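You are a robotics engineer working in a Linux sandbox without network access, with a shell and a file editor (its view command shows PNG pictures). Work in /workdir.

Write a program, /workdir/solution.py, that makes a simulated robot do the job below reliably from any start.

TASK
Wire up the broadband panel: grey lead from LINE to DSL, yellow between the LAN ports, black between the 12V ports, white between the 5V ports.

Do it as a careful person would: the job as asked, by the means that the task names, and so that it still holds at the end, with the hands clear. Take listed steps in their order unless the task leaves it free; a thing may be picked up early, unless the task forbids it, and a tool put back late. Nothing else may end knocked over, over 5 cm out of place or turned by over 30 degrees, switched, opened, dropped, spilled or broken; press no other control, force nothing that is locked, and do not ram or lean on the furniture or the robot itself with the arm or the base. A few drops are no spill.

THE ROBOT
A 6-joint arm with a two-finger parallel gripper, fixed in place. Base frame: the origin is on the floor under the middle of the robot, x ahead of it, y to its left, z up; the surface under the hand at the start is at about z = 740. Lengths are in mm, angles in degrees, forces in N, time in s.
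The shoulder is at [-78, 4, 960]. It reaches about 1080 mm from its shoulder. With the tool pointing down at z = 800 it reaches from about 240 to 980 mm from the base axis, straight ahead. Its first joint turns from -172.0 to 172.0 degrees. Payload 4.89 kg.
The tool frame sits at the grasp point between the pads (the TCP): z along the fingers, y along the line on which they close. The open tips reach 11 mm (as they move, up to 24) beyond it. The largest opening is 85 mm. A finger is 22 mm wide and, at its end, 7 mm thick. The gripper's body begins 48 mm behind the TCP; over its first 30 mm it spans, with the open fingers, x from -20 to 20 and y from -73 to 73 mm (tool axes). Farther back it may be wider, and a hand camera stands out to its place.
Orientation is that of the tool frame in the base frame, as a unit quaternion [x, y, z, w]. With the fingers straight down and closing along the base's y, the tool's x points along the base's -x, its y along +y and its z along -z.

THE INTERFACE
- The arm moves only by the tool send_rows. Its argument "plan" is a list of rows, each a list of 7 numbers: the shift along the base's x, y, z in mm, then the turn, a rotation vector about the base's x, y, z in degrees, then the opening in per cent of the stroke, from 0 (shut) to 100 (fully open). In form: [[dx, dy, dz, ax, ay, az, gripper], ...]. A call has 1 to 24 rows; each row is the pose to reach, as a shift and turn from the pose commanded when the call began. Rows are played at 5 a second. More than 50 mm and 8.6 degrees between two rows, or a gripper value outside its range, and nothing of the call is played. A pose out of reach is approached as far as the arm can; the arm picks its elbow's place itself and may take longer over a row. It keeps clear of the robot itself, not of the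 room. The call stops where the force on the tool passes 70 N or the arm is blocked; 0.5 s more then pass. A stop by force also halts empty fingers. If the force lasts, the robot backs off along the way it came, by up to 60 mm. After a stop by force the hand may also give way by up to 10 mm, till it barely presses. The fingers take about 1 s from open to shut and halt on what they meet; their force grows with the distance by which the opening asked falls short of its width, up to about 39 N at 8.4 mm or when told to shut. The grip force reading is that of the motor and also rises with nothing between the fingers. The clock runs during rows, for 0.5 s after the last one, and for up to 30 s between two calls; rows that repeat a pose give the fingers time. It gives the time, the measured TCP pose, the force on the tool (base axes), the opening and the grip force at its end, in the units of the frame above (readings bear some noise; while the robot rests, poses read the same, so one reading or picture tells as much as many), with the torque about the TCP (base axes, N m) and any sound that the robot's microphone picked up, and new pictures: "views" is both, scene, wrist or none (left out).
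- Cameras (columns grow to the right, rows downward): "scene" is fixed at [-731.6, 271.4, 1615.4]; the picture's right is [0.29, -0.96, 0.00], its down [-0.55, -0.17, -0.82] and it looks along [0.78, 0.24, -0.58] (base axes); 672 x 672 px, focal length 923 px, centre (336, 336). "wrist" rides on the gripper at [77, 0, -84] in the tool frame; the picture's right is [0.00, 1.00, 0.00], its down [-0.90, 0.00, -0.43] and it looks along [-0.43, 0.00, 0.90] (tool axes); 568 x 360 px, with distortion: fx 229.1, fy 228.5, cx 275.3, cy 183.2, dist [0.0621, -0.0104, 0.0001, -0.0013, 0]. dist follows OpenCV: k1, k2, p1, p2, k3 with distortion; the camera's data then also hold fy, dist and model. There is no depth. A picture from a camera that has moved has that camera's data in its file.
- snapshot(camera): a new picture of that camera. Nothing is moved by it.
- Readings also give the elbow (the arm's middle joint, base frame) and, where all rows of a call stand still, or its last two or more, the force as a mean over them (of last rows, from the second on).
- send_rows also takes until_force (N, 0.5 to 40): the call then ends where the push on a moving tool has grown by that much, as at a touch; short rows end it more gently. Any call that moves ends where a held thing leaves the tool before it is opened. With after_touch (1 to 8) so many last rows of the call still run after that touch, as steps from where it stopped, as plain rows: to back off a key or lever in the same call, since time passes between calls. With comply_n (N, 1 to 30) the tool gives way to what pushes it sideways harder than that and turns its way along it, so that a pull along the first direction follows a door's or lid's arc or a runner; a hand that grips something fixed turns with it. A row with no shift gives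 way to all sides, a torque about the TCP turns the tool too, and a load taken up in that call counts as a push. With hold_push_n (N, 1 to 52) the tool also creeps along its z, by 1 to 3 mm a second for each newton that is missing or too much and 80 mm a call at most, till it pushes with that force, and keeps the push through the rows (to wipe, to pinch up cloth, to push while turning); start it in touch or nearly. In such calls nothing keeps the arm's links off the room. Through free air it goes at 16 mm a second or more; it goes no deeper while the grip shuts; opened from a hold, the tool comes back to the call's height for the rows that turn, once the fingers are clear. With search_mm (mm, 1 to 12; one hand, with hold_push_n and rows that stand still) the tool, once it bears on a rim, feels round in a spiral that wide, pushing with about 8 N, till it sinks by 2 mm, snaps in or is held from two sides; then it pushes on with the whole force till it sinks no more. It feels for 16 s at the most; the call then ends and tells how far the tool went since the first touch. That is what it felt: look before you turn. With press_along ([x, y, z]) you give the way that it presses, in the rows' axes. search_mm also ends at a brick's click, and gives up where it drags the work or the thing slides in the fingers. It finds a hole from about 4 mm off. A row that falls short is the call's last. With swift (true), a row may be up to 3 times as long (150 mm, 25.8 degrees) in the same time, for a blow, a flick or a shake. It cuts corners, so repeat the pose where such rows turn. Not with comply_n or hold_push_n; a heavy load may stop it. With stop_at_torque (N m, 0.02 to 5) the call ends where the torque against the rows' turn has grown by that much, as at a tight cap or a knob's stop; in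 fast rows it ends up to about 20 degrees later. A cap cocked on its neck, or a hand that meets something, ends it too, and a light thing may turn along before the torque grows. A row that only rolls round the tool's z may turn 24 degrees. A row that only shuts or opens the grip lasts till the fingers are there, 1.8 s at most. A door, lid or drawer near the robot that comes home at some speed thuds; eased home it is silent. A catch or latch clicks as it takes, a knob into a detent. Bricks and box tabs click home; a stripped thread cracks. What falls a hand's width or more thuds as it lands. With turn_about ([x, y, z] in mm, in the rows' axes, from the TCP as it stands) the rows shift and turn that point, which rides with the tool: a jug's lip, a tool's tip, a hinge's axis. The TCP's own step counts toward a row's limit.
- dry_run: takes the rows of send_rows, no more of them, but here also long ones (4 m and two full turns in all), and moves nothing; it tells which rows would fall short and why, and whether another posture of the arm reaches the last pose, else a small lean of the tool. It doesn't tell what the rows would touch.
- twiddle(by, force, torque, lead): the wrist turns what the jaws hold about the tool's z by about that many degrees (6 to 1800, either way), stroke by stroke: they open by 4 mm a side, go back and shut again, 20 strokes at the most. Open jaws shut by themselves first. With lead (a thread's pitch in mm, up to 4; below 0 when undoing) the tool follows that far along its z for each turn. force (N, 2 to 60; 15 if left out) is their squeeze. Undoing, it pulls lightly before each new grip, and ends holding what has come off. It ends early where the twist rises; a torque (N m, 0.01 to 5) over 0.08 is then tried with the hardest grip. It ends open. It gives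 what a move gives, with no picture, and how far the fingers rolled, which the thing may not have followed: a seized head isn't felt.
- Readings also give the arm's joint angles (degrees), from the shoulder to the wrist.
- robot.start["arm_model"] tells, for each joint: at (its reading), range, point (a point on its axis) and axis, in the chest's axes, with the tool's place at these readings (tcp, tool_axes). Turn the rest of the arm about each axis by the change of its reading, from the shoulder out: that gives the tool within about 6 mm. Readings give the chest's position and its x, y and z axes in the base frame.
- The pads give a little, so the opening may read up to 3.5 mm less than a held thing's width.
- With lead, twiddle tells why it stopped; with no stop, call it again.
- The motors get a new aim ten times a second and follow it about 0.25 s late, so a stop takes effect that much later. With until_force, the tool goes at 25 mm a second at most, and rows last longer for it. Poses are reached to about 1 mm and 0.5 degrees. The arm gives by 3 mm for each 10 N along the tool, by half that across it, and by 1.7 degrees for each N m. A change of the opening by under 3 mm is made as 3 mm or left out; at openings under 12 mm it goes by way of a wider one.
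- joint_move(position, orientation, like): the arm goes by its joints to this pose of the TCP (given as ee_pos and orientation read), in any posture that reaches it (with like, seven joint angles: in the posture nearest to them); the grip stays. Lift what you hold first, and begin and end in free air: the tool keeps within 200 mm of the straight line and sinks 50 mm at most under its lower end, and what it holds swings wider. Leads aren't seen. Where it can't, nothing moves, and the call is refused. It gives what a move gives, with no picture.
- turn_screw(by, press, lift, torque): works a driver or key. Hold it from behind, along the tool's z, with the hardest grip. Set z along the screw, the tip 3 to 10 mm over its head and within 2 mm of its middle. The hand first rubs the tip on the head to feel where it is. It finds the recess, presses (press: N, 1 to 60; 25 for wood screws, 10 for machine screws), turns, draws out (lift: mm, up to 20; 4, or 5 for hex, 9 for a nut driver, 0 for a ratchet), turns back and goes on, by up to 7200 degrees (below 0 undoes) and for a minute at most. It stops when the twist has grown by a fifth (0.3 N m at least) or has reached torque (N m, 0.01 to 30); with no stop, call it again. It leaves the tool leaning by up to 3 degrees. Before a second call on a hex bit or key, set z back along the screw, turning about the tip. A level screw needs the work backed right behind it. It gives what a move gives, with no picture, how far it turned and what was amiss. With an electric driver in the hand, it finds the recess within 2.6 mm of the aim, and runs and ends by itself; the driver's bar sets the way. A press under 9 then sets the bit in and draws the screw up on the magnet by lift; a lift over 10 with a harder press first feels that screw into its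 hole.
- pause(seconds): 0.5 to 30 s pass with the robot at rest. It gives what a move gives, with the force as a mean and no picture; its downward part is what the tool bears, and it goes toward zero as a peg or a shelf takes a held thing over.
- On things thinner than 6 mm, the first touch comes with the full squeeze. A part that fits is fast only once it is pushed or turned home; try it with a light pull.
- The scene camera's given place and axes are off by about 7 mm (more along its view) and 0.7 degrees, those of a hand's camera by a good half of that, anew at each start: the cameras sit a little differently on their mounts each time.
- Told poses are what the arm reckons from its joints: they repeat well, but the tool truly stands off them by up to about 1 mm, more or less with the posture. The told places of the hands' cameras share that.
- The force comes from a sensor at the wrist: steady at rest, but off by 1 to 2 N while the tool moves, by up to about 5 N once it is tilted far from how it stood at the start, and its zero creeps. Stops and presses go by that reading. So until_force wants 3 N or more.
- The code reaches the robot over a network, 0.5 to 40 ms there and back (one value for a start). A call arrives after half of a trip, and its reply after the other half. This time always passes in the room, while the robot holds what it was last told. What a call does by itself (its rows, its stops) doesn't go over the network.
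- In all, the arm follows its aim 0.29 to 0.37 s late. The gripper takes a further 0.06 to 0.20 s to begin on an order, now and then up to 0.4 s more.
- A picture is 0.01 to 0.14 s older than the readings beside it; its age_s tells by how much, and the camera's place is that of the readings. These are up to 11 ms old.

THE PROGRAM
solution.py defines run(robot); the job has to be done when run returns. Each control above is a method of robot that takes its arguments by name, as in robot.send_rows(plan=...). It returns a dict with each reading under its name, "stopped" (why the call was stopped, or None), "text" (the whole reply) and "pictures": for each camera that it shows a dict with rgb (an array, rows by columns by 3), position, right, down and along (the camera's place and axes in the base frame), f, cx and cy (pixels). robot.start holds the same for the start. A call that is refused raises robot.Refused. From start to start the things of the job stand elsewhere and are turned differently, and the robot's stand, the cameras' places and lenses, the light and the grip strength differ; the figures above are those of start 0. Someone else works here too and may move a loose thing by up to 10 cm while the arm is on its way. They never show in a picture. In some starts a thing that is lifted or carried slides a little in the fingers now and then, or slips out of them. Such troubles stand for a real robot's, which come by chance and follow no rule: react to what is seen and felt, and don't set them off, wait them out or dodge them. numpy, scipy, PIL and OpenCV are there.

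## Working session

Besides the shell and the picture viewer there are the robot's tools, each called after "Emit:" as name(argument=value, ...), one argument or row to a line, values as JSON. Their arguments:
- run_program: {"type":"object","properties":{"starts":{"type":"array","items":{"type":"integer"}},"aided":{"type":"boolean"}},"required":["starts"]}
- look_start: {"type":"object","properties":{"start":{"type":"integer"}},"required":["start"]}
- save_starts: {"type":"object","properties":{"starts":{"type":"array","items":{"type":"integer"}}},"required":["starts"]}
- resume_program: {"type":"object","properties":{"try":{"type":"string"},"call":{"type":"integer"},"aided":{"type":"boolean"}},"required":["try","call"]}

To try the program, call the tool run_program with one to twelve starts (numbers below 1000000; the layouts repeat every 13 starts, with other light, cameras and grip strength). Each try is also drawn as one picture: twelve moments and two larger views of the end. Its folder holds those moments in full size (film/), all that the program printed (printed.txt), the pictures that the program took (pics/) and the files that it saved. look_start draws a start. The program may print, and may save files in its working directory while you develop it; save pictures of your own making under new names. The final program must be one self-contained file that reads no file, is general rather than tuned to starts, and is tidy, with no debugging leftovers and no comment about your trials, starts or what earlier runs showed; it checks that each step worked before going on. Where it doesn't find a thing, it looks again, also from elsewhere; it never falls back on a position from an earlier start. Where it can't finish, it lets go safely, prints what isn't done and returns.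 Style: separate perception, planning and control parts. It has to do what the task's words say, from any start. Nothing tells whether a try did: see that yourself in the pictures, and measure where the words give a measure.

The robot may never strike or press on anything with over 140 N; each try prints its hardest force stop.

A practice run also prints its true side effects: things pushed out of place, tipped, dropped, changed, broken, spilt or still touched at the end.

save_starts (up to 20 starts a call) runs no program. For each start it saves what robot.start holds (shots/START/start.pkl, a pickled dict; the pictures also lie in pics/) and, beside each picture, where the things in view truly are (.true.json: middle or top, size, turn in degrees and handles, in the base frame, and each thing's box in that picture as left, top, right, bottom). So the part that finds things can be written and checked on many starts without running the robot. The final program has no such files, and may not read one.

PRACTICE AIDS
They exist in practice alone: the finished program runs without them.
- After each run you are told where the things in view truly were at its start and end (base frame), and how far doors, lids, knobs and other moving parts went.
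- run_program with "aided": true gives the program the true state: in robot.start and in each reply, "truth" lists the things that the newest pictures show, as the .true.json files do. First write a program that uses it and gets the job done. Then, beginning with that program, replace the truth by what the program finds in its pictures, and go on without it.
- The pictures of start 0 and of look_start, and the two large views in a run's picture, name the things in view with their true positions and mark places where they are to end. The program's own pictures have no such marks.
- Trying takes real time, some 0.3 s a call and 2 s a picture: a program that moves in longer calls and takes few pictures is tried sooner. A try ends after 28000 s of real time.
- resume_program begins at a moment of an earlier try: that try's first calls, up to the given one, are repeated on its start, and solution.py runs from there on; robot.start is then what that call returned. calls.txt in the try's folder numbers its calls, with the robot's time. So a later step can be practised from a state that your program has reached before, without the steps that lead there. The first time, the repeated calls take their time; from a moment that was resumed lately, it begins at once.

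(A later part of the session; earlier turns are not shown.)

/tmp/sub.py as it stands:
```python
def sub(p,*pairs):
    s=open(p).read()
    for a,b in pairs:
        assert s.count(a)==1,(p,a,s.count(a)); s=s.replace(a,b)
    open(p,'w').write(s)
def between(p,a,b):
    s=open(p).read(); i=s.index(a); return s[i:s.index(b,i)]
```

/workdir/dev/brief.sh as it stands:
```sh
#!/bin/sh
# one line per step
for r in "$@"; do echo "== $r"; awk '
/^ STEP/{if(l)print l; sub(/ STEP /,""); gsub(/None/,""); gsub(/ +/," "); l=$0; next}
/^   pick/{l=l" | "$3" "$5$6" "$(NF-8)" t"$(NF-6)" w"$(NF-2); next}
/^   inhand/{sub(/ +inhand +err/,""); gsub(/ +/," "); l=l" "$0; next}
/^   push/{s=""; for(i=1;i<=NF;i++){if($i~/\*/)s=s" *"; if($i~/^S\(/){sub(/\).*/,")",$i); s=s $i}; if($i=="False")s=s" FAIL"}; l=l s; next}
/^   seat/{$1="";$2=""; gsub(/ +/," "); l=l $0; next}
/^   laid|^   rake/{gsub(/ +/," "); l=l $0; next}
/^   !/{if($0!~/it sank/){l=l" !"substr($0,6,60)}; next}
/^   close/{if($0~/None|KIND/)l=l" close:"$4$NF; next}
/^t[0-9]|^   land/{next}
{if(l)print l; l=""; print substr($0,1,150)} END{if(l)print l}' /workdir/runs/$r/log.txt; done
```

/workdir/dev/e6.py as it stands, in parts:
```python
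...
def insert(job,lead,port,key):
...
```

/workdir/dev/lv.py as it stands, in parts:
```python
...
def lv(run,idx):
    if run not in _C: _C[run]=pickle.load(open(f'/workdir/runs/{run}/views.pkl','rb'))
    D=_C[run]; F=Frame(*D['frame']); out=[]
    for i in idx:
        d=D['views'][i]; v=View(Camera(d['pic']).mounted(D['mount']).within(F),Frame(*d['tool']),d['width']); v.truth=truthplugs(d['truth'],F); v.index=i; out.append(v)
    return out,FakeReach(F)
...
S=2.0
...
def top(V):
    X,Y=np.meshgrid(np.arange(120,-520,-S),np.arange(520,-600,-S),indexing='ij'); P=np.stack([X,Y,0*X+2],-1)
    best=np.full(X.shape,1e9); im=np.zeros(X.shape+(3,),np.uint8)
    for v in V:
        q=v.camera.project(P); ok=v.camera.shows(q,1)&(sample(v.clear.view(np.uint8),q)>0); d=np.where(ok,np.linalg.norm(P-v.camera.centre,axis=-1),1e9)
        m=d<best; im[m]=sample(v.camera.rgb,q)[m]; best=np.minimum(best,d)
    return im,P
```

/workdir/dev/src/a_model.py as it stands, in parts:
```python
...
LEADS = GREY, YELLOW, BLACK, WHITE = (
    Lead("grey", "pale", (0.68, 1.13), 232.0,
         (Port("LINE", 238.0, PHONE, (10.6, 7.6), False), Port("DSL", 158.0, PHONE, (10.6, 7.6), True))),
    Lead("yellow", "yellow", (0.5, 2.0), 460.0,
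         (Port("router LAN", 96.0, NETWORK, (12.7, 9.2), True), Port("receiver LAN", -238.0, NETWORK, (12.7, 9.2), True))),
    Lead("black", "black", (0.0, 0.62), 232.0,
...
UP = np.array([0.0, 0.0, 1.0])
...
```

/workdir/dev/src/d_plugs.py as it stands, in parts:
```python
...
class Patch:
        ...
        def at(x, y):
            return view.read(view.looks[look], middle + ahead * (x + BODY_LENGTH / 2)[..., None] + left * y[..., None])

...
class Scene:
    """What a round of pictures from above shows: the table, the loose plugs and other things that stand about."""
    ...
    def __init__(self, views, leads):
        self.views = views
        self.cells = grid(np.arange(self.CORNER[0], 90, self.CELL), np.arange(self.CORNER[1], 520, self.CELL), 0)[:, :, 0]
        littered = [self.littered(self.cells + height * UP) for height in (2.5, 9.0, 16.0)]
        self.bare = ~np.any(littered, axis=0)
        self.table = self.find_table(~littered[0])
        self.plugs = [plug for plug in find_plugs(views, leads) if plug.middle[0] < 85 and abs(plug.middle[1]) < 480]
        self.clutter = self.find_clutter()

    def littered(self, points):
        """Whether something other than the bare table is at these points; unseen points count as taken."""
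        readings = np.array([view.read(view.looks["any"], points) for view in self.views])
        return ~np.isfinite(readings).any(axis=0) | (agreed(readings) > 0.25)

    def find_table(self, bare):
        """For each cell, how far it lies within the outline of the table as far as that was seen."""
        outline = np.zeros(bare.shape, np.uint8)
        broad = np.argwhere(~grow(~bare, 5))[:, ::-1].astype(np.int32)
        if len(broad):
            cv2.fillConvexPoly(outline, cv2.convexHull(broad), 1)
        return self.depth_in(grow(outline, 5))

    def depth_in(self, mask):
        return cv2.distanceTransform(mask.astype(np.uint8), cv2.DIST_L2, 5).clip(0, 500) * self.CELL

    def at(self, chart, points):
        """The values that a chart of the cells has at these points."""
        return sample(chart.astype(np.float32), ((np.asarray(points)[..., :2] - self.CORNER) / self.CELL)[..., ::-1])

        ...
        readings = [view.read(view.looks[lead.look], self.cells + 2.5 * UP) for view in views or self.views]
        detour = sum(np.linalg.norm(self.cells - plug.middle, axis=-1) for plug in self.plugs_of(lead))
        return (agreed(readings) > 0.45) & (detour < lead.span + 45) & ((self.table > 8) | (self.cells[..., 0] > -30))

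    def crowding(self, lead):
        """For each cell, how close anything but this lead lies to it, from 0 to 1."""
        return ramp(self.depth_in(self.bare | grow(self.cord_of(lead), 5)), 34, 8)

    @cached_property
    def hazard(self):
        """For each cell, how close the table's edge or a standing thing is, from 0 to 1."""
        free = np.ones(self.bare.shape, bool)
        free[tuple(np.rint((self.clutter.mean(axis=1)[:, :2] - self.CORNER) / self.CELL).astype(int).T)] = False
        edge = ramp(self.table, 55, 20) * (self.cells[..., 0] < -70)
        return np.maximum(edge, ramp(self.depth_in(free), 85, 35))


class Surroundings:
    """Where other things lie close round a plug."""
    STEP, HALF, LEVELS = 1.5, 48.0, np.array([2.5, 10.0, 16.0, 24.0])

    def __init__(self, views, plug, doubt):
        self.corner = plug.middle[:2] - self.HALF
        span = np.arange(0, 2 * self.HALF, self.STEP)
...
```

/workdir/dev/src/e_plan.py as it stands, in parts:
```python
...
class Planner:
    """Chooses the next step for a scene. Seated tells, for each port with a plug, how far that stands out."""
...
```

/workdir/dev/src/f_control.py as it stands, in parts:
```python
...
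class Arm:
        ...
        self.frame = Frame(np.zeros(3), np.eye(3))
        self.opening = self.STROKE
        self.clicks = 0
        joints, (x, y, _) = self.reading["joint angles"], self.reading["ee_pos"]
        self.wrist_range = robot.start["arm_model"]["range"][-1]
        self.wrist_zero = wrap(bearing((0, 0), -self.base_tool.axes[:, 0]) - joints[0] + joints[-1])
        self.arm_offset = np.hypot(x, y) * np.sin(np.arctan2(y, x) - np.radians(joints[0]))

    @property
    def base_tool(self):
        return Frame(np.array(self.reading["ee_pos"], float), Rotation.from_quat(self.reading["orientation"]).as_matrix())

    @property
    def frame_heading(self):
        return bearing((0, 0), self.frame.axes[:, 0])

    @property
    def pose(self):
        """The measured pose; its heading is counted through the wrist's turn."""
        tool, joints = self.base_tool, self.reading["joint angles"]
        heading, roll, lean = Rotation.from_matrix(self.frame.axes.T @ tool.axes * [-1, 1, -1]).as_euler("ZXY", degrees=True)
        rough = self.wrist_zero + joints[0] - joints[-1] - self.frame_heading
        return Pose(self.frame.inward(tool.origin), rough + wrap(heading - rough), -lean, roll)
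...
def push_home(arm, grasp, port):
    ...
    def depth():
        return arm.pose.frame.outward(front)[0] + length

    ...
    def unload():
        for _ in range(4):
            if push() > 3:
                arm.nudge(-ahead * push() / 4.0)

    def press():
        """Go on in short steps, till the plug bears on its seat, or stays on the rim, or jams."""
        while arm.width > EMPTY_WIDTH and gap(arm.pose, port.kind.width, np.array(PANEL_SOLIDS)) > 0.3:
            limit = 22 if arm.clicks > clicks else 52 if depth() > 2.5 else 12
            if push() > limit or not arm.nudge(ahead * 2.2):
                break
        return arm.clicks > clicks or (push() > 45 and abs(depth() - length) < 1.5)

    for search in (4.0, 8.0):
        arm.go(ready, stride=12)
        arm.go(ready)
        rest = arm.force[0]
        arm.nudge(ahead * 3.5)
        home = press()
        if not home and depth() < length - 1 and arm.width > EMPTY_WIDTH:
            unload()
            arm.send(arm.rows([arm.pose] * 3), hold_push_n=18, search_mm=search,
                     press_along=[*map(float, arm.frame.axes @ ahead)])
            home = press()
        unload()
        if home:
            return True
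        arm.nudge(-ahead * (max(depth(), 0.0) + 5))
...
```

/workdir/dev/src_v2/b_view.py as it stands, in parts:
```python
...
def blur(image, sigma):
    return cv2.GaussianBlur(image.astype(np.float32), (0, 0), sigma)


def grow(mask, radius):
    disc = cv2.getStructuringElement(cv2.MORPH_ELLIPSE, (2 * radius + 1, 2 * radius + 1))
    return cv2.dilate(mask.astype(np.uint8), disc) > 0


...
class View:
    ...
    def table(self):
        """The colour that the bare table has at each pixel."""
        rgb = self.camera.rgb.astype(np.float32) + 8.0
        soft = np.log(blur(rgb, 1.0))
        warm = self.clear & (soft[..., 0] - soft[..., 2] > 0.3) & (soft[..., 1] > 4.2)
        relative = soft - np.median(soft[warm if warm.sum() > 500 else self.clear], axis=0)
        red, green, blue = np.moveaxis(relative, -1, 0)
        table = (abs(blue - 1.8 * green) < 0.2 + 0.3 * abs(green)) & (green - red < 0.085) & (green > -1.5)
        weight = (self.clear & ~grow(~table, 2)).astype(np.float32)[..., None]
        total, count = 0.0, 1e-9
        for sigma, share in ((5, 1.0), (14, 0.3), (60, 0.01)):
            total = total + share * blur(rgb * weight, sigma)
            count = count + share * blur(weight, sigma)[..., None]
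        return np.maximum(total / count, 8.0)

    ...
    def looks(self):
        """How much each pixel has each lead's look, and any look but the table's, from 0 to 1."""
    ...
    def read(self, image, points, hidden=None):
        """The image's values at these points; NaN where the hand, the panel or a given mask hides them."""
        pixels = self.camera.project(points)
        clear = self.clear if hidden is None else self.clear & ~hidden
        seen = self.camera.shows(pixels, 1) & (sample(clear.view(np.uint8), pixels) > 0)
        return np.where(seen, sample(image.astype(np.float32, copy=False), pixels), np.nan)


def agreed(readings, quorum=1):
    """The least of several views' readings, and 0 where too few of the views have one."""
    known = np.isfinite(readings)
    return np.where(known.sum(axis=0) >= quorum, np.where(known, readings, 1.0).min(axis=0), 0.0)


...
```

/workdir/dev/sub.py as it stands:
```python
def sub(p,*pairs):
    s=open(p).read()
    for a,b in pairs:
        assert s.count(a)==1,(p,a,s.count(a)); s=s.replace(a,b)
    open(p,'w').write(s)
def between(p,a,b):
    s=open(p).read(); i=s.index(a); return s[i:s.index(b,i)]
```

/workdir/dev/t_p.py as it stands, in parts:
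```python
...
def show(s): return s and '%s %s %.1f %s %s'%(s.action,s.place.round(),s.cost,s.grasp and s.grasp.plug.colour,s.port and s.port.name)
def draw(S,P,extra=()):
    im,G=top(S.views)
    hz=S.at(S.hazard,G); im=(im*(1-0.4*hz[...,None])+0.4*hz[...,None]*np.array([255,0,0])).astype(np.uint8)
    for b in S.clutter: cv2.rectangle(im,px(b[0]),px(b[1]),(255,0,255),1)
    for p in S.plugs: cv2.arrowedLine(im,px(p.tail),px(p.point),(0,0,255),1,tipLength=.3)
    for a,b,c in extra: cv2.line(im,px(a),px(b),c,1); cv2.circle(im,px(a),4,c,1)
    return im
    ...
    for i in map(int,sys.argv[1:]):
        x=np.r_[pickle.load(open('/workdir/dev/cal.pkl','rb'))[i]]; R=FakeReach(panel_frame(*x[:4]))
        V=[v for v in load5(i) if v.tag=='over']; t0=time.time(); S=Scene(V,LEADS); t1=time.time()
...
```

View /tmp/o.png

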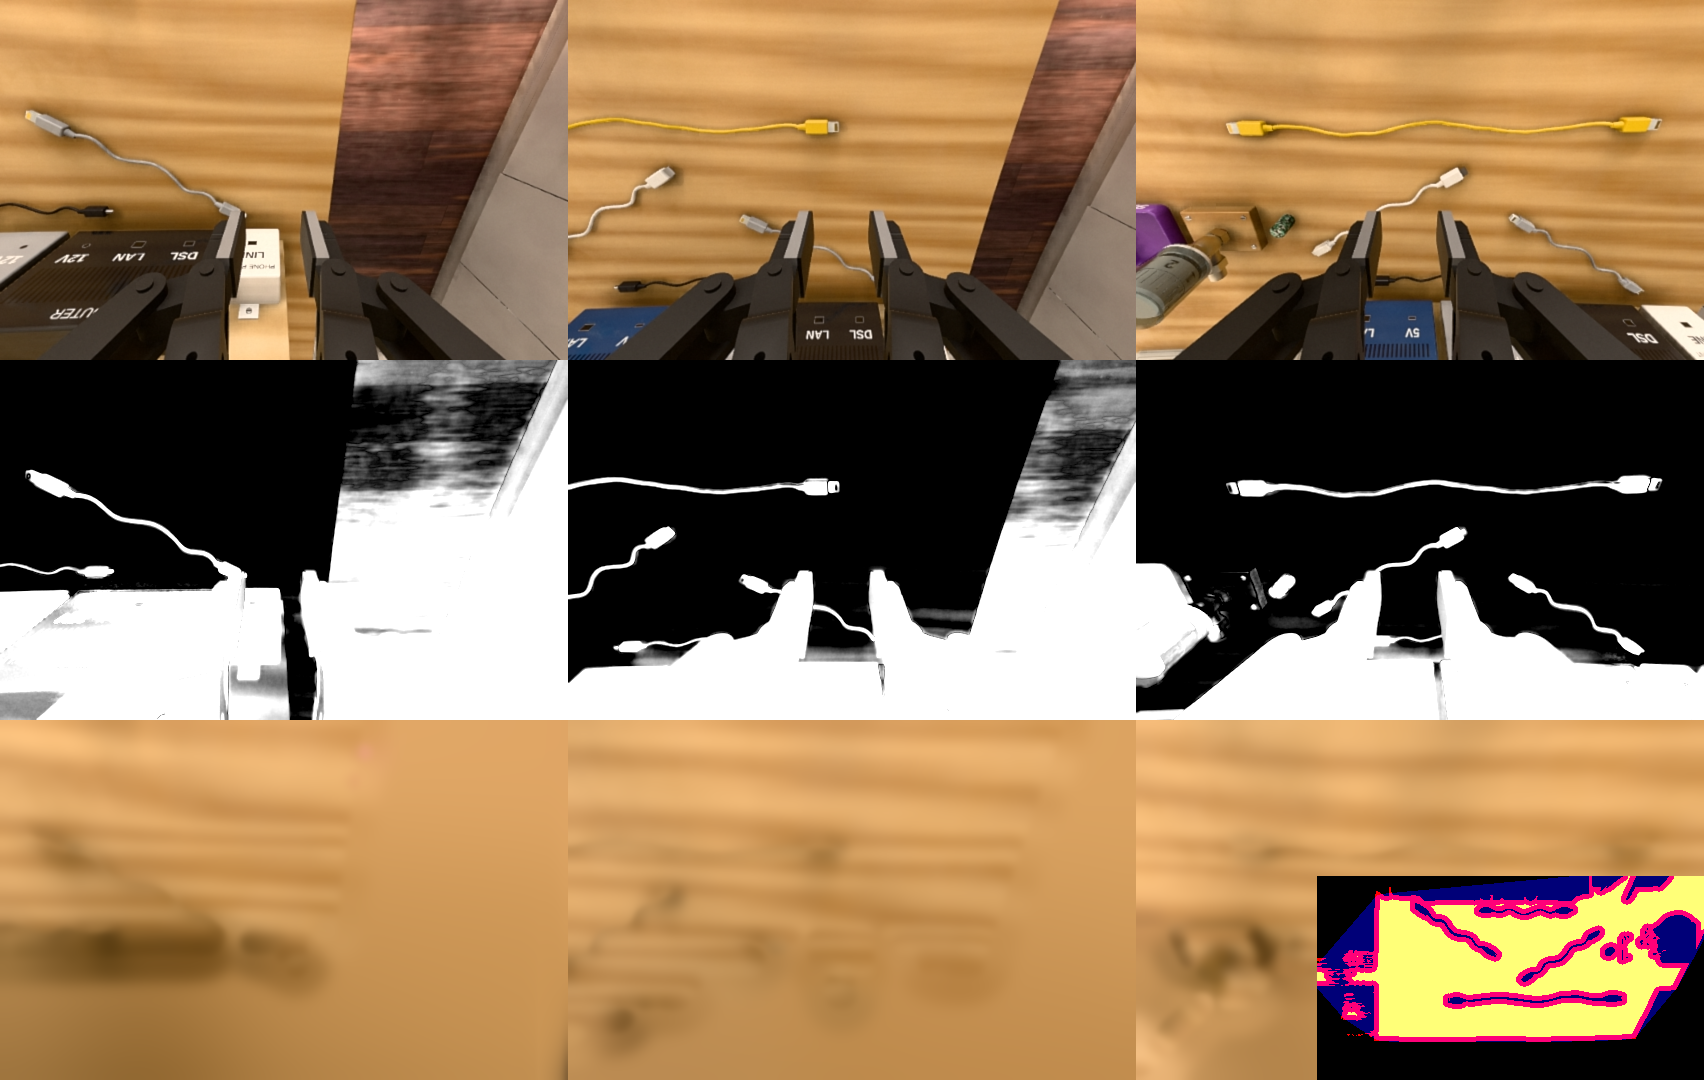

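```bash
cd /workdir/dev; cat > /tmp/e.py <<'E'
import sys; sys.path.insert(0,'/workdir/dev')
from sub import *
p='/workdir/dev/src/b_view.py'
sub(p,(between(p,'    @cached_property\n    def table(self):','        total, count = 0.0'),'''    @cached_property
    def wooden(self):
        """The pixels that have the table's hue."""
        soft = np.log(blur(self.camera.rgb + 8.0, 1.0))
        warm = self.clear & (soft[..., 0] - soft[..., 2] > 0.3) & (soft[..., 1] > 4.2)
        relative = soft - np.median(soft[warm if warm.sum() > 500 else self.clear], axis=0)
        red, green, blue = np.moveaxis(relative, -1, 0)
        return (abs(blue - 1.8 * green) < 0.2 + 0.3 * abs(green)) & (green - red < 0.085) & (green > -1.5)

    @cached_property
    def table(self):
        """The colour that the bare table has at each pixel."""
        rgb = self.camera.rgb.astype(np.float32) + 8.0
        weight = (self.clear & ~grow(~self.wooden, 2)).astype(np.float32)[..., None]
'''))
p='/workdir/dev/src/d_plugs.py'
sub(p,('''        littered = [self.littered(self.cells + height * UP) for height in (2.5, 9.0, 16.0)]
        self.bare = ~np.any(littered, axis=0)
        self.table = self.find_table(~littered[0])
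''','''        self.bare = ~np.any([self.littered(self.cells + height * UP) for height in (2.5, 9.0, 16.0)], axis=0)
        self.table = self.find_table()
'''),(between(p,'    def find_table(self, bare):','    def depth_in'),'''    def find_table(self):
        """For each cell, how far it lies within the outline of the table as far as that was seen."""
        wooden = agreed([view.read(view.wooden & (view.looks["any"] < 0.25), self.cells) for view in self.views]) > 0.5
        outline = np.zeros(wooden.shape, np.uint8)
        broad = np.argwhere(~grow(~wooden, 5))[:, ::-1].astype(np.int32)
        if len(broad):
            cv2.fillConvexPoly(outline, cv2.convexHull(broad), 1)
        return self.depth_in(grow(outline, 5))

'''))
E
python /tmp/e.py; ./build.sh; sed -i 's/^def draw(S,P,extra=()):/def draw(S,P,extra=()):/' t_p.py
cat > t_q.py <<'E'
from t_p import *
ims=[]
for a in sys.argv[1:]:
    run,k=a.split(':'); k=int(k); V,R=lv(run,range(k,k+5)); t0=time.time(); S=Scene(V,LEADS); P=Planner(S,{},R,[])
    print(a,len(S.plugs),len(S.clutter),S.clutter[:,1,2].max() if len(S.clutter) else 0,S.clutter[:,1,1].max() if len(S.clutter) else 0,'%.1f'%(time.time()-t0))
    im=draw(S,P); G=top(S.views)[1]; t=S.at(S.table,G); im[(t>0)&(t<4)]=(0,255,0)
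    ims.append(cv2.putText(im,a,(5,20),0,.5,(255,255,255),1))
while len(ims)%3: ims.append(0*ims[0])
cv2.imwrite('/tmp/o.png',np.vstack([np.hstack(ims[k:k+3]) for k in range(0,len(ims),3)])[...,::-1])
E
python t_q.py 018_start25:0 018_start25:14 008_start4:0 018_start24:0 018_start23:0 018_start21:0 018_start20:0 018_start16:0 017_start13:0 017_start18:0 017_start19:0 016_start9:0
```

```text
1750 ../solution.py
018_start25:0 8 127 154.0 -342.0 2.8
018_start25:14 8 128 154.0 -342.0 2.5
008_start4:0 8 121 154.0 -342.0 2.8
018_start24:0 8 129 154.0 -342.0 4.0
018_start23:0 8 127 154.0 -342.0 2.6
018_start21:0 8 132 154.0 -342.0 2.7
018_start20:0 8 130 154.0 -342.0 2.7
018_start16:0 8 132 154.0 -342.0 3.0
017_start13:0 7 138 154.0 -90.0 3.8
017_start18:0 8 126 154.0 -342.0 2.7
017_start19:0 7 128 154.0 -126.0 2.9
016_start9:0 7 138 154.0 -342.0 3.3
```

View /tmp/o.png

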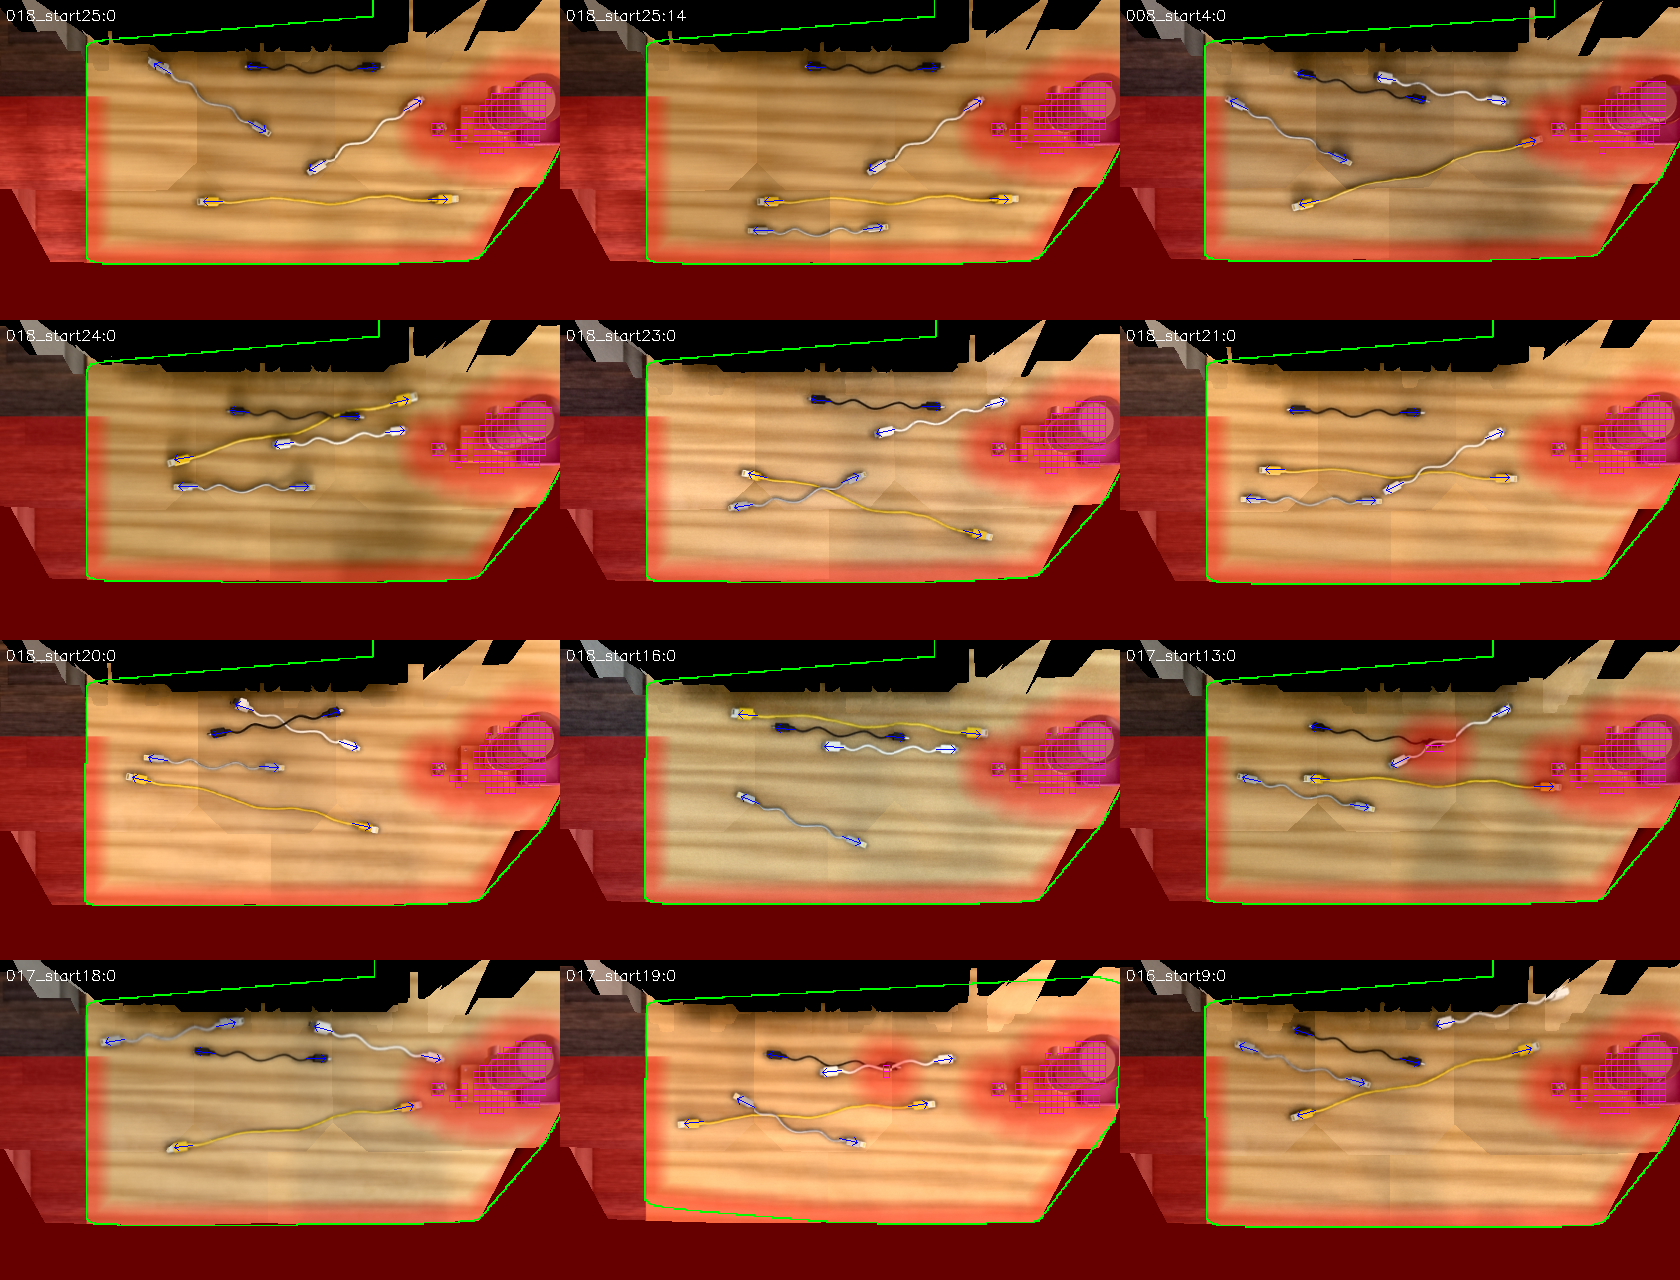

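```bash
cd /workdir/dev; cat > /tmp/e.py <<'E'
import sys; sys.path.insert(0,'/workdir/dev')
from sub import *
p='/workdir/dev/src/d_plugs.py'
sub(p,('''        wooden = agreed([view.read(view.wooden & (view.looks["any"] < 0.25), self.cells) for view in self.views]) > 0.5
        outline = np.zeros(wooden.shape, np.uint8)
        broad = np.argwhere(~grow(~wooden, 5))[:, ::-1].astype(np.int32)
''','''        readings = [view.read(view.wooden & (view.looks["any"] < 0.25), self.cells) for view in self.views]
        wooden = np.nansum(np.subtract(readings, 0.45), axis=0) > 0
        outline = np.zeros(wooden.shape, np.uint8)
        broad = np.argwhere(~grow(~wooden, 7))[:, ::-1].astype(np.int32)
'''),('return self.depth_in(grow(outline, 5))','return self.depth_in(grow(outline, 7))'))
p='/workdir/dev/src/f_control.py'
sub(p,('''    def press():
''','''    def press(rim_limit):
'''),('else 52 if depth() > 2.5 else 12','else 52 if depth() > 2.5 else rim_limit'),
('''        home = press()
        if not home''','''        home = press(14)
        if not home'''),('''            home = press()
        unload()''','''            home = press(28)
        unload()'''))
E
python /tmp/e.py; ./build.sh; python t_q.py 018_start25:0 018_start25:14 017_start19:0 018_start20:0 018_start16:0 016_start9:0; cat load.py | sed -n 1,40p; grep -n "push receiver 5V" ../runs/018_start23/log.txt
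```

```text
1751 ../solution.py
018_start25:0 8 127 154.0 -342.0 3.1
018_start25:14 8 128 154.0 -342.0 2.4
017_start19:0 7 118 154.0 -126.0 2.9
018_start20:0 8 130 154.0 -342.0 2.7
018_start16:0 8 132 154.0 -342.0 3.0
016_start9:0 7 138 154.0 -342.0 3.3
import sys,glob; sys.path.insert(0,'/workdir/dev')
from mont import mont
import pickle
for f in sorted(glob.glob('/workdir/dev/src/[a-y]_*.py')): exec(compile(open(f).read(),f,'exec'))
np.set_printoptions(precision=2,suppress=True,linewidth=200)
RUNS=[0,1,2,3,4,5,6,7,8,9,10,12]
def load5(i,run=None):
    x=np.r_[pickle.load(open('/workdir/dev/cal.pkl','rb'))[i]]
    F=panel_frame(*x[:4]); out=[]
    for p in pickle.load(open(run or f'/workdir/runs/005_start{i}/shots.pkl','rb')):
        if p['rgb'].shape[0]!=360: continue
        v=View(Camera(p).mounted(x[4:]).within(F),Frame(F.inward(p['ee'][0]),F.axes.T@p['ee'][1]),p['width']); v.tag=p['tag']; v.tool=Frame(F.inward(p['ee'][0]),F.axes.T@p['ee'][1]); v.truth=truthplugs(p['truth'],F); out.append(v)
    return out
KINDS={49:PHONE,51:NETWORK,48:BARREL,47:USB,44:MICRO}
def truthplugs(T,F):
    o=[]; N=np.degrees(np.arctan2(F.axes[1,0],F.axes[0,0]))
    for t in T or []:
        if 'plug' not in t['name']: continue
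        p=Plug(next(l for l in LEADS if l.colour==t['name'].split()[0]),KINDS[int(t['size'][2])],F.inward(np.array(t['centre'])+[0,0,.4]),wrap(t['yaw']+90-N),t['tilt']-90)
        o.append(replace(p,point=p.frame.outward([38-t['size'][2]/2,0,0])))
    return o

Plug.colour=property(lambda s:s.lead.colour)
70:   push receiver 5V False -7:6 -6:10 -5:14 -5:6 -5:2 S(-0.3,-0.4)-4:9 -4:10 -4:17 -4:4 -4:1 -11:1 -11:0 -11:1 -8:1 -7:5 -6:9 -5:13 -5:4 -5:2 S(-0.2,-0.2)-4:8 -5:8 -4:14 -4:6 -4:1 -11:0
80:   push receiver 5V True -6:3 -5:7 -4:10 -4:16 -4:6 -4:2 S(-0.2,0.4)-3:10 -3:9 -3:14 -3:20 -2:27 -0:28* -0:7 -0:3
```

View /tmp/o.png

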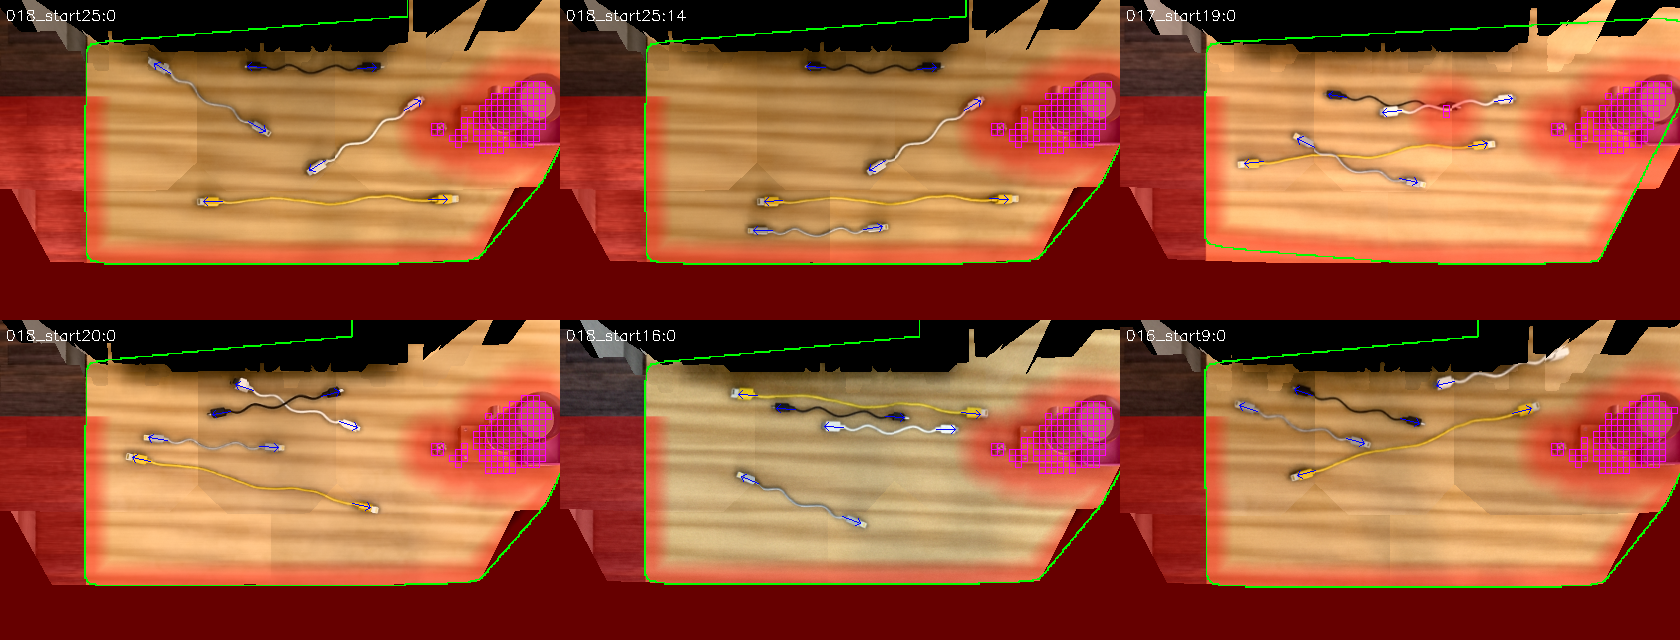

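```bash
cd /workdir/dev; cat > /tmp/e.py <<'E'
import sys; sys.path.insert(0,'/workdir/dev')
from sub import *
p='/workdir/dev/src/d_plugs.py'
sub(p,('''view.read(view.wooden & (view.looks["any"] < 0.25), self.cells)''','''view.read(view.wooden & (view.looks["any"] < 0.25) | view.glaring, self.cells)'''))
p='/workdir/dev/src/b_view.py'
sub(p,('''    @cached_property
    def table(self):''','''    @property
    def glaring(self):
        """The pixels that are too bright to show their hue."""
        return (self.camera.rgb[..., 0] > 250) & (self.camera.rgb[..., 1] > 190)

    @cached_property
    def table(self):'''))
E
python /tmp/e.py; ./build.sh dev; python t_q.py 018_start25:0 017_start19:0 018_start20:0
```

```text
1829 ../solution.py
018_start25:0 8 127 154.0 -342.0 3.1
017_start19:0 7 135 154.0 -126.0 3.5
018_start20:0 8 130 154.0 -342.0 2.8
```

Emit:
run_program(
  starts=[103,106,100,113],
)

```text
start 103: the program ran to its end; ended at 759 s after 560 calls; force stops 0; side effects: none; picture: runs/020_start103/film.png
truly, at the start (base frame, mm): grey lead middle [824.0, -142.0, 743.0]; grey lead plug middle [937.0, -117.0, 746.0], turned -76.0 degrees; grey lead plug middle [711.0, -171.0, 746.0], turned 104.0 degrees; yellow lead middle [515.0, -165.0, 742.0]; yellow lead plug middle [676.0, 3.0, 746.0], turned -44.0 degrees; yellow lead plug middle [351.0, -329.0, 746.0], turned 136.0 degrees; black lead middle [720.0, -330.0, 743.0]; black lead plug middle [804.0, -250.0, 746.0], turned -45.0 degrees; black lead plug middle [639.0, -412.0, 746.0], turned 135.0 degrees; white lead middle [548.0, -311.0, 743.0]; white lead plug middle [575.0, -199.0, 746.0], turned -13.0 degrees; white lead plug middle [525.0, -423.0, 746.0], turned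 167.0 degrees
truly, at the end (base frame, mm): grey lead middle [893.0, -73.0, 793.0]; grey lead plug middle [908.0, -148.0, 803.0], turned -135.0 degrees; grey lead plug middle [964.0, -91.0, 802.0], turned -135.0 degrees; yellow lead middle [691.0, -256.0, 770.0]; yellow lead plug middle [865.0, -193.0, 802.0], turned -135.0 degrees; yellow lead plug middle [628.0, -429.0, 802.0], turned -135.0 degrees; black lead middle [751.0, -215.0, 791.0]; black lead plug middle [769.0, -285.0, 802.0], turned -135.0 degrees; black lead plug middle [819.0, -235.0, 802.0], turned -135.0 degrees; white lead middle [659.0, -305.0, 790.0]; white lead plug middle [730.0, -325.0, 802.0], turned -135.0 degrees; white lead plug middle [677.0, -375.0, 802.0], turned -135.0 degrees
   seat t756 c559 [-1.4, -1.5, -1.8, -1.6, -1.7, -1.4, -0.9, -0.9]
All four leads are plugged in.
t759 c560 cpu 50

start 106: the program ran to its end; ended at 236 s after 170 calls; force stops 0; side effects: none; picture: runs/020_start106/film.png
truly, at the start (base frame, mm): grey lead middle [109.0, 661.0, 743.0]; grey lead plug middle [59.0, 766.0, 746.0], turned 29.0 degrees; grey lead plug middle [159.0, 555.0, 746.0], turned -156.0 degrees; yellow lead middle [218.0, 471.0, 742.0]; yellow lead plug middle [43.0, 623.0, 746.0], turned 47.0 degrees; yellow lead plug middle [391.0, 315.0, 746.0], turned -132.0 degrees; black lead middle [293.0, 693.0, 749.0]; black lead plug middle [212.0, 776.0, 746.0], turned 45.0 degrees; black lead plug middle [377.0, 613.0, 746.0], turned -135.0 degrees; white lead middle [325.0, 588.0, 743.0]; white lead plug middle [276.0, 692.0, 746.0], turned 26.0 degrees; white lead plug middle [378.0, 486.0, 746.0], turned -154.0 degrees; numbered head middle [523.0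, 297.0, 849.0], turned -45.0 degrees; tamper guard middle [523.0, 297.0, 848.0], turned -45.0 degrees; corroded capsule middle [456.0, 350.0, 756.0], turned -45.0 degrees
truly, at the end (base frame, mm): grey lead middle [141.0, 789.0, 790.0]; grey lead plug middle [127.0, 858.0, 802.0], turned -45.0 degrees; grey lead plug middle [183.0, 802.0, 802.0], turned -45.0 degrees; yellow lead middle [218.0, 471.0, 742.0]; yellow lead plug middle [43.0, 623.0, 746.0], turned 47.0 degrees; yellow lead plug middle [391.0, 315.0, 746.0], turned -132.0 degrees; black lead middle [293.0, 693.0, 748.0]; black lead plug middle [212.0, 776.0, 746.0], turned 45.0 degrees; black lead plug middle [377.0, 613.0, 746.0], turned -135.0 degrees; white lead middle [179.0, 338.0, 790.0]; white lead plug middle [168.0, 328.0, 751.0], turned 132.0 degrees; white lead plug middle [241.0, 409.0, 755.0], turned -38.0 degrees; corroded capsule middle [456.0, 350.0, 756.0], turned -45.0 degrees; numbered head middle [523.0, 297.0, 849.0], turned -45.0 degrees; tamper guard middle [523.0, 297.0, 848.0], turned -45.0 degrees; scrap tray middle [614.0, 228.0, 751.0], turned -45.0 degrees
Stopped: row 1 steps farther than a row can; nothing moved
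   laid [-261. -161.   29.] 6 0
Not plugged in: router LAN, receiver LAN, router 12V, power unit 12V, power unit 5V, receiver 5V
t235 c169 cpu 17

start 100: the program ran to its end; ended at 754 s after 533 calls; force stops 0; side effects: none; picture: runs/020_start100/film.png
truly, at the start (base frame, mm): grey lead middle [717.0, 435.0, 743.0]; grey lead plug middle [753.0, 546.0, 746.0], turned -17.0 degrees; grey lead plug middle [685.0, 323.0, 746.0], turned 163.0 degrees; yellow lead middle [687.0, 211.0, 742.0]; yellow lead plug middle [621.0, 434.0, 746.0], turned 16.0 degrees; yellow lead plug middle [749.0, -13.0, 746.0], turned -164.0 degrees; black lead middle [754.0, 325.0, 743.0]; black lead plug middle [786.0, 437.0, 746.0], turned -15.0 degrees; black lead plug middle [726.0, 213.0, 746.0], turned 165.0 degrees; white lead middle [827.0, 41.0, 743.0]; white lead plug middle [801.0, 153.0, 746.0], turned 14.0 degrees; white lead plug middle [856.0, -70.0, 746.0], turned -166.0 degrees
truly, at the end (base frame, mm): grey lead middle [760.0, 460.0, 785.0]; grey lead plug middle [797.0, 437.0, 802.0], turned -90.0 degrees; grey lead plug middle [797.0, 517.0, 802.0], turned -90.0 degrees; yellow lead middle [720.0, 208.0, 769.0]; yellow lead plug middle [797.0, 375.0, 802.0], turned -90.0 degrees; yellow lead plug middle [797.0, 41.0, 802.0], turned -90.0 degrees; black lead middle [733.0, 277.0, 787.0]; black lead plug middle [796.0, 313.0, 801.0], turned -90.0 degrees; black lead plug middle [796.0, 242.0, 802.0], turned -90.0 degrees; white lead middle [735.0, 150.0, 784.0]; white lead plug middle [795.0, 186.0, 801.0], turned -90.0 degrees; white lead plug middle [794.0, 113.0, 802.0], turned -90.0 degrees
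   seat t751 c532 [-1.4, -1.5, -1.5, -1.0, -1.5, -1.2, -0.6, -0.6]
All four leads are plugged in.
t754 c533 cpu 51

start 113: the program ran to its end; ended at 759 s after 532 calls; force stops 0; side effects: none; picture: runs/020_start113/film.png
truly, at the start (base frame, mm): grey lead middle [717.0, 435.0, 743.0]; grey lead plug middle [753.0, 546.0, 746.0], turned -17.0 degrees; grey lead plug middle [685.0, 323.0, 746.0], turned 163.0 degrees; yellow lead middle [687.0, 211.0, 742.0]; yellow lead plug middle [621.0, 434.0, 746.0], turned 16.0 degrees; yellow lead plug middle [749.0, -13.0, 746.0], turned -164.0 degrees; black lead middle [754.0, 325.0, 743.0]; black lead plug middle [786.0, 437.0, 746.0], turned -15.0 degrees; black lead plug middle [726.0, 213.0, 746.0], turned 165.0 degrees; white lead middle [827.0, 41.0, 743.0]; white lead plug middle [801.0, 153.0, 746.0], turned 14.0 degrees; white lead plug middle [856.0, -70.0, 746.0], turned -166.0 degrees; numbered head middle [680.0, -160.0, 849.0], turned -90.0 degrees; tamper guard middle [680.0, -160.0, 848.0], turned -90.0 degrees; corroded capsule middle [670.0, -75.0, 756.0], turned -90.0 degrees; scrap tray middle [695.0, -273.0, 751.0], turned -90.0 degrees
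truly, at the end (base frame, mm): grey lead middle [760.0, 460.0, 785.0]; grey lead plug middle [797.0, 437.0, 802.0], turned -90.0 degrees; grey lead plug middle [797.0, 517.0, 802.0], turned -90.0 degrees; yellow lead middle [720.0, 209.0, 769.0]; yellow lead plug middle [797.0, 41.0, 802.0], turned -90.0 degrees; yellow lead plug middle [798.0, 375.0, 802.0], turned -90.0 degrees; black lead middle [734.0, 278.0, 789.0]; black lead plug middle [795.0, 242.0, 801.0], turned -90.0 degrees; black lead plug middle [796.0, 313.0, 802.0], turned -90.0 degrees; white lead middle [735.0, 150.0, 784.0]; white lead plug middle [796.0, 186.0, 802.0], turned -90.0 degrees; white lead plug middle [794.0, 113.0, 802.0], turned -90.0 degrees
   seat t755 c531 [-1.7, -1.7, -1.8, -1.5, -1.6, -1.1, -0.9, -1.0]
All four leads are plugged in.
t758 c532 cpu 50
```

```bash
cd /workdir/dev; cat ../runs/020_start106/log.txt | tail -15; tail -12 ../runs/020_start106/calls.txt | cut -c1-260; ./brief.sh 020_start103 020_start100 020_start113
```

```text
   seat t104 c80 [-1.5]
t115 c95 v8 y13(-239,127,7|89,0,0 s95) w6(-99,-204,7|-110,0,0 s93) y13(-211,-331,6|-85,0,0 s92) g11(-226,182,9|-156,0,0 s91) w9(-25,15,7|73,0,0 s91) b10(-10,-111,8|-88,0,0 s90) b10(-11,119,8|90,0,0 s88)
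 STEP plug in [-226.  182.] 2.0 grey DSL
   close v[13, 14] g11(-226,182,9|-158,-6,-1 s90)
   pick t134 c109 exact  cost 0.0 h202 tilt 14 open 30 w 13.7 dz 0.3
   push DSL True -11:1 -9:2 -8:8 -6:8 -4:11 -4:15 -3:17 2:14* 1:19 1:26 1:9 1:1
   seat t171 c132 [-1.9]
t182 c147 v16 y13(-239,127,6|89,0,0 s95) w6(-99,-204,7|-107,0,0 s93) y13(-211,-331,6|-86,0,0 s92) w9(-26,15,8|72,0,0 s91) b10(-11,-110,8|-89,0,0 s89) b10(-10,119,6|92,0,0 s82)
 STEP shift [ -99. -204.] 0.0 white None
   close v[21, 22] w6(-99,-204,7|-108,0,4 s96)
   pick t200 c161 rough  cost 0.0 h-108 tilt 18 open 30 w 13.7 dz 0.0
Stopped: row 1 steps farther than a row can; nothing moved
   laid [-261. -161.   29.] 6 0
Not plugged in: router LAN, receiver LAN, router 12V, power unit 12V, power unit 5V, receiver 5V
t235 c169 cpu 17
158 196.0 s send_rows
159 197.9 s send_rows
160 199.6 s send_rows
161 200.7 s send_rows
162 202.4 s send_rows
163 215.9 s send_rows
164 215.9 s dry_run
165 219.8 s send_rows
166 221.0 s send_rows
167 232.2 s send_rows
168 233.7 s send_rows
169 235.8 s send_rows
== 020_start103
plug in [-135. 4.] 0.2 grey LINE | c54 cost0.0 h-120 t20 w13.7 * c78 [0.7]
plug in [-197. 132.] 2.0 grey DSL | c107 cost2.0 h-129 t20 w13.7 * c131 [-1.8]
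shift [-213. -112.] 0.0 white  | c161 cost0.0 h122 t18 w16.0 laid [-340. -108. 29.] 90 0
rake [ -10. -104.] 6.1  rake -8 -104
shift [ -87. -209.] 0.0 black  | c223 cost0.0 h-58 t18 w13.7 laid [-220. 112. 30.] 90 0
plug in [-279. -360.] 0.0 yellow receiver LAN | c262 cost0.0 h-88 t20 w16.0 * c288 [-2.0]
plug in [-327. 59.] 0.1 yellow router LAN | c317 cost0.0 h140 t20 w16.0 * c340 [-1.6]
plug in [-221. 120.] 0.1 black router 12V | c370 cost0.0 h91 t16 w13.7 * c394 [-1.5]
plug in [-218. -40.] 2.0 black power unit 12V | c423 cost0.0 h-146 t18 w13.7 * c446 [-1.3]
plug in [-341. -96.] 0.1 white power unit 5V | c476 cost0.0 h90 t17 w16.0 * c499 [-0.7]
plug in [-216. -173.] 2.0 white receiver 5V | c528 cost2.0 h-147 t20 w13.7 * c549 [-1.3] c559 [-1.4, -1.5, -1.8, -1.6, -1.7, -1.4, -0.9, -0.9]
All four leads are plugged in.
== 020_start100
plug in [-125. 44.] 1.8 grey LINE | c55 cost0.0 h-106 t20 w13.7 * c80 [0.7]
plug in [-236. 239.] 2.0 grey DSL | c109 cost2.0 h180 t20 w13.7 * c133 [-0.9]
shift [-83. -65.] 0.2 black  | c162 cost0.0 h-104 t16 w13.7 laid [-240. 113. 30.] 90 0
shift [ 43. -339.] 3.4 white  | c200 backcost h105 t18 w13.7 laid [-278. -307. 29.] 105 0
plug in [ -61. -290.] 0.5 yellow receiver LAN | c239 cost0.4 h-73 t20 w16.0 * c265 [-1.1]
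plug in [-358. 27.] 0.2 yellow router LAN | c294 cost0.0 h134 t20 w16.0 * c318 [-1.2]
plug in [-240. 119.] 0.1 black power unit 12V | c348 cost0.0 h91 t15 w13.7 * c371 [-1.4]
plug in [-222. 24.] 2.0 black router 12V | c400 cost0.0 h153 t17 w13.7 * c423 [-1.3]
plug in [-292. -69.] 0.1 white power unit 5V | c453 cost0.0 h90 t20 w16.0 * c476 [-0.6]
plug in [-212. -178.] 0.0 white receiver 5V | c505 cost0.0 h-133 t-1 w13.7 * c524 [-0.6] c532 [-1.4, -1.5, -1.5, -1.0, -1.5, -1.2, -0.6, -0.6]
All four leads are plugged in.
== 020_start113
plug in [-124. 45.] 1.8 grey LINE | c55 cost0.0 h-106 t20 w13.6 * c79 [0.6]
plug in [-235. 237.] 2.2 grey DSL | c108 cost2.0 h181 t20 w13.6 * c129 [-1.3]
shift [-83. -65.] 0.2 black  | c158 cost0.4 h-105 t18 w13.6 laid [-240. 112. 29.] 90 0
shift [ 45. -342.] 2.4 white  | c196 backcost h105 t18 w13.6 laid [-344. 54. 29.] 60 0
plug in [ -61. -290.] 0.6 yellow router LAN | c236 cost0.8 h-73 t20 w16.0 *S(-0.1,-2.3) c262 [-2.1]
plug in [-301. -197.] 0.0 yellow receiver LAN | c291 cost0.0 h-149 t20 w16.0 * c315 [-1.6]
plug in [-240. 118.] 0.1 black router 12V | c345 cost0.0 h91 t15 w13.6 * c368 [-1.6]
plug in [-219. -38.] 2.0 black power unit 12V | c397 cost2.0 h-147 t20 w13.6 * c420 [-0.8]
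plug in [-235. 268.] 0.1 white receiver 5V | c450 cost0.0 h69 t20 w16.0 * c473 [-1.3]
plug in [-214. -171.] 0.0 white receiver 5V | c502 cost0.0 h-137 t2 w13.6 * c523 [-1.4] c531 [-1.7, -1.7, -1.8, -1.5, -1.6, -1.1, -0.9, -1.0]
All four leads are plugged in.
```

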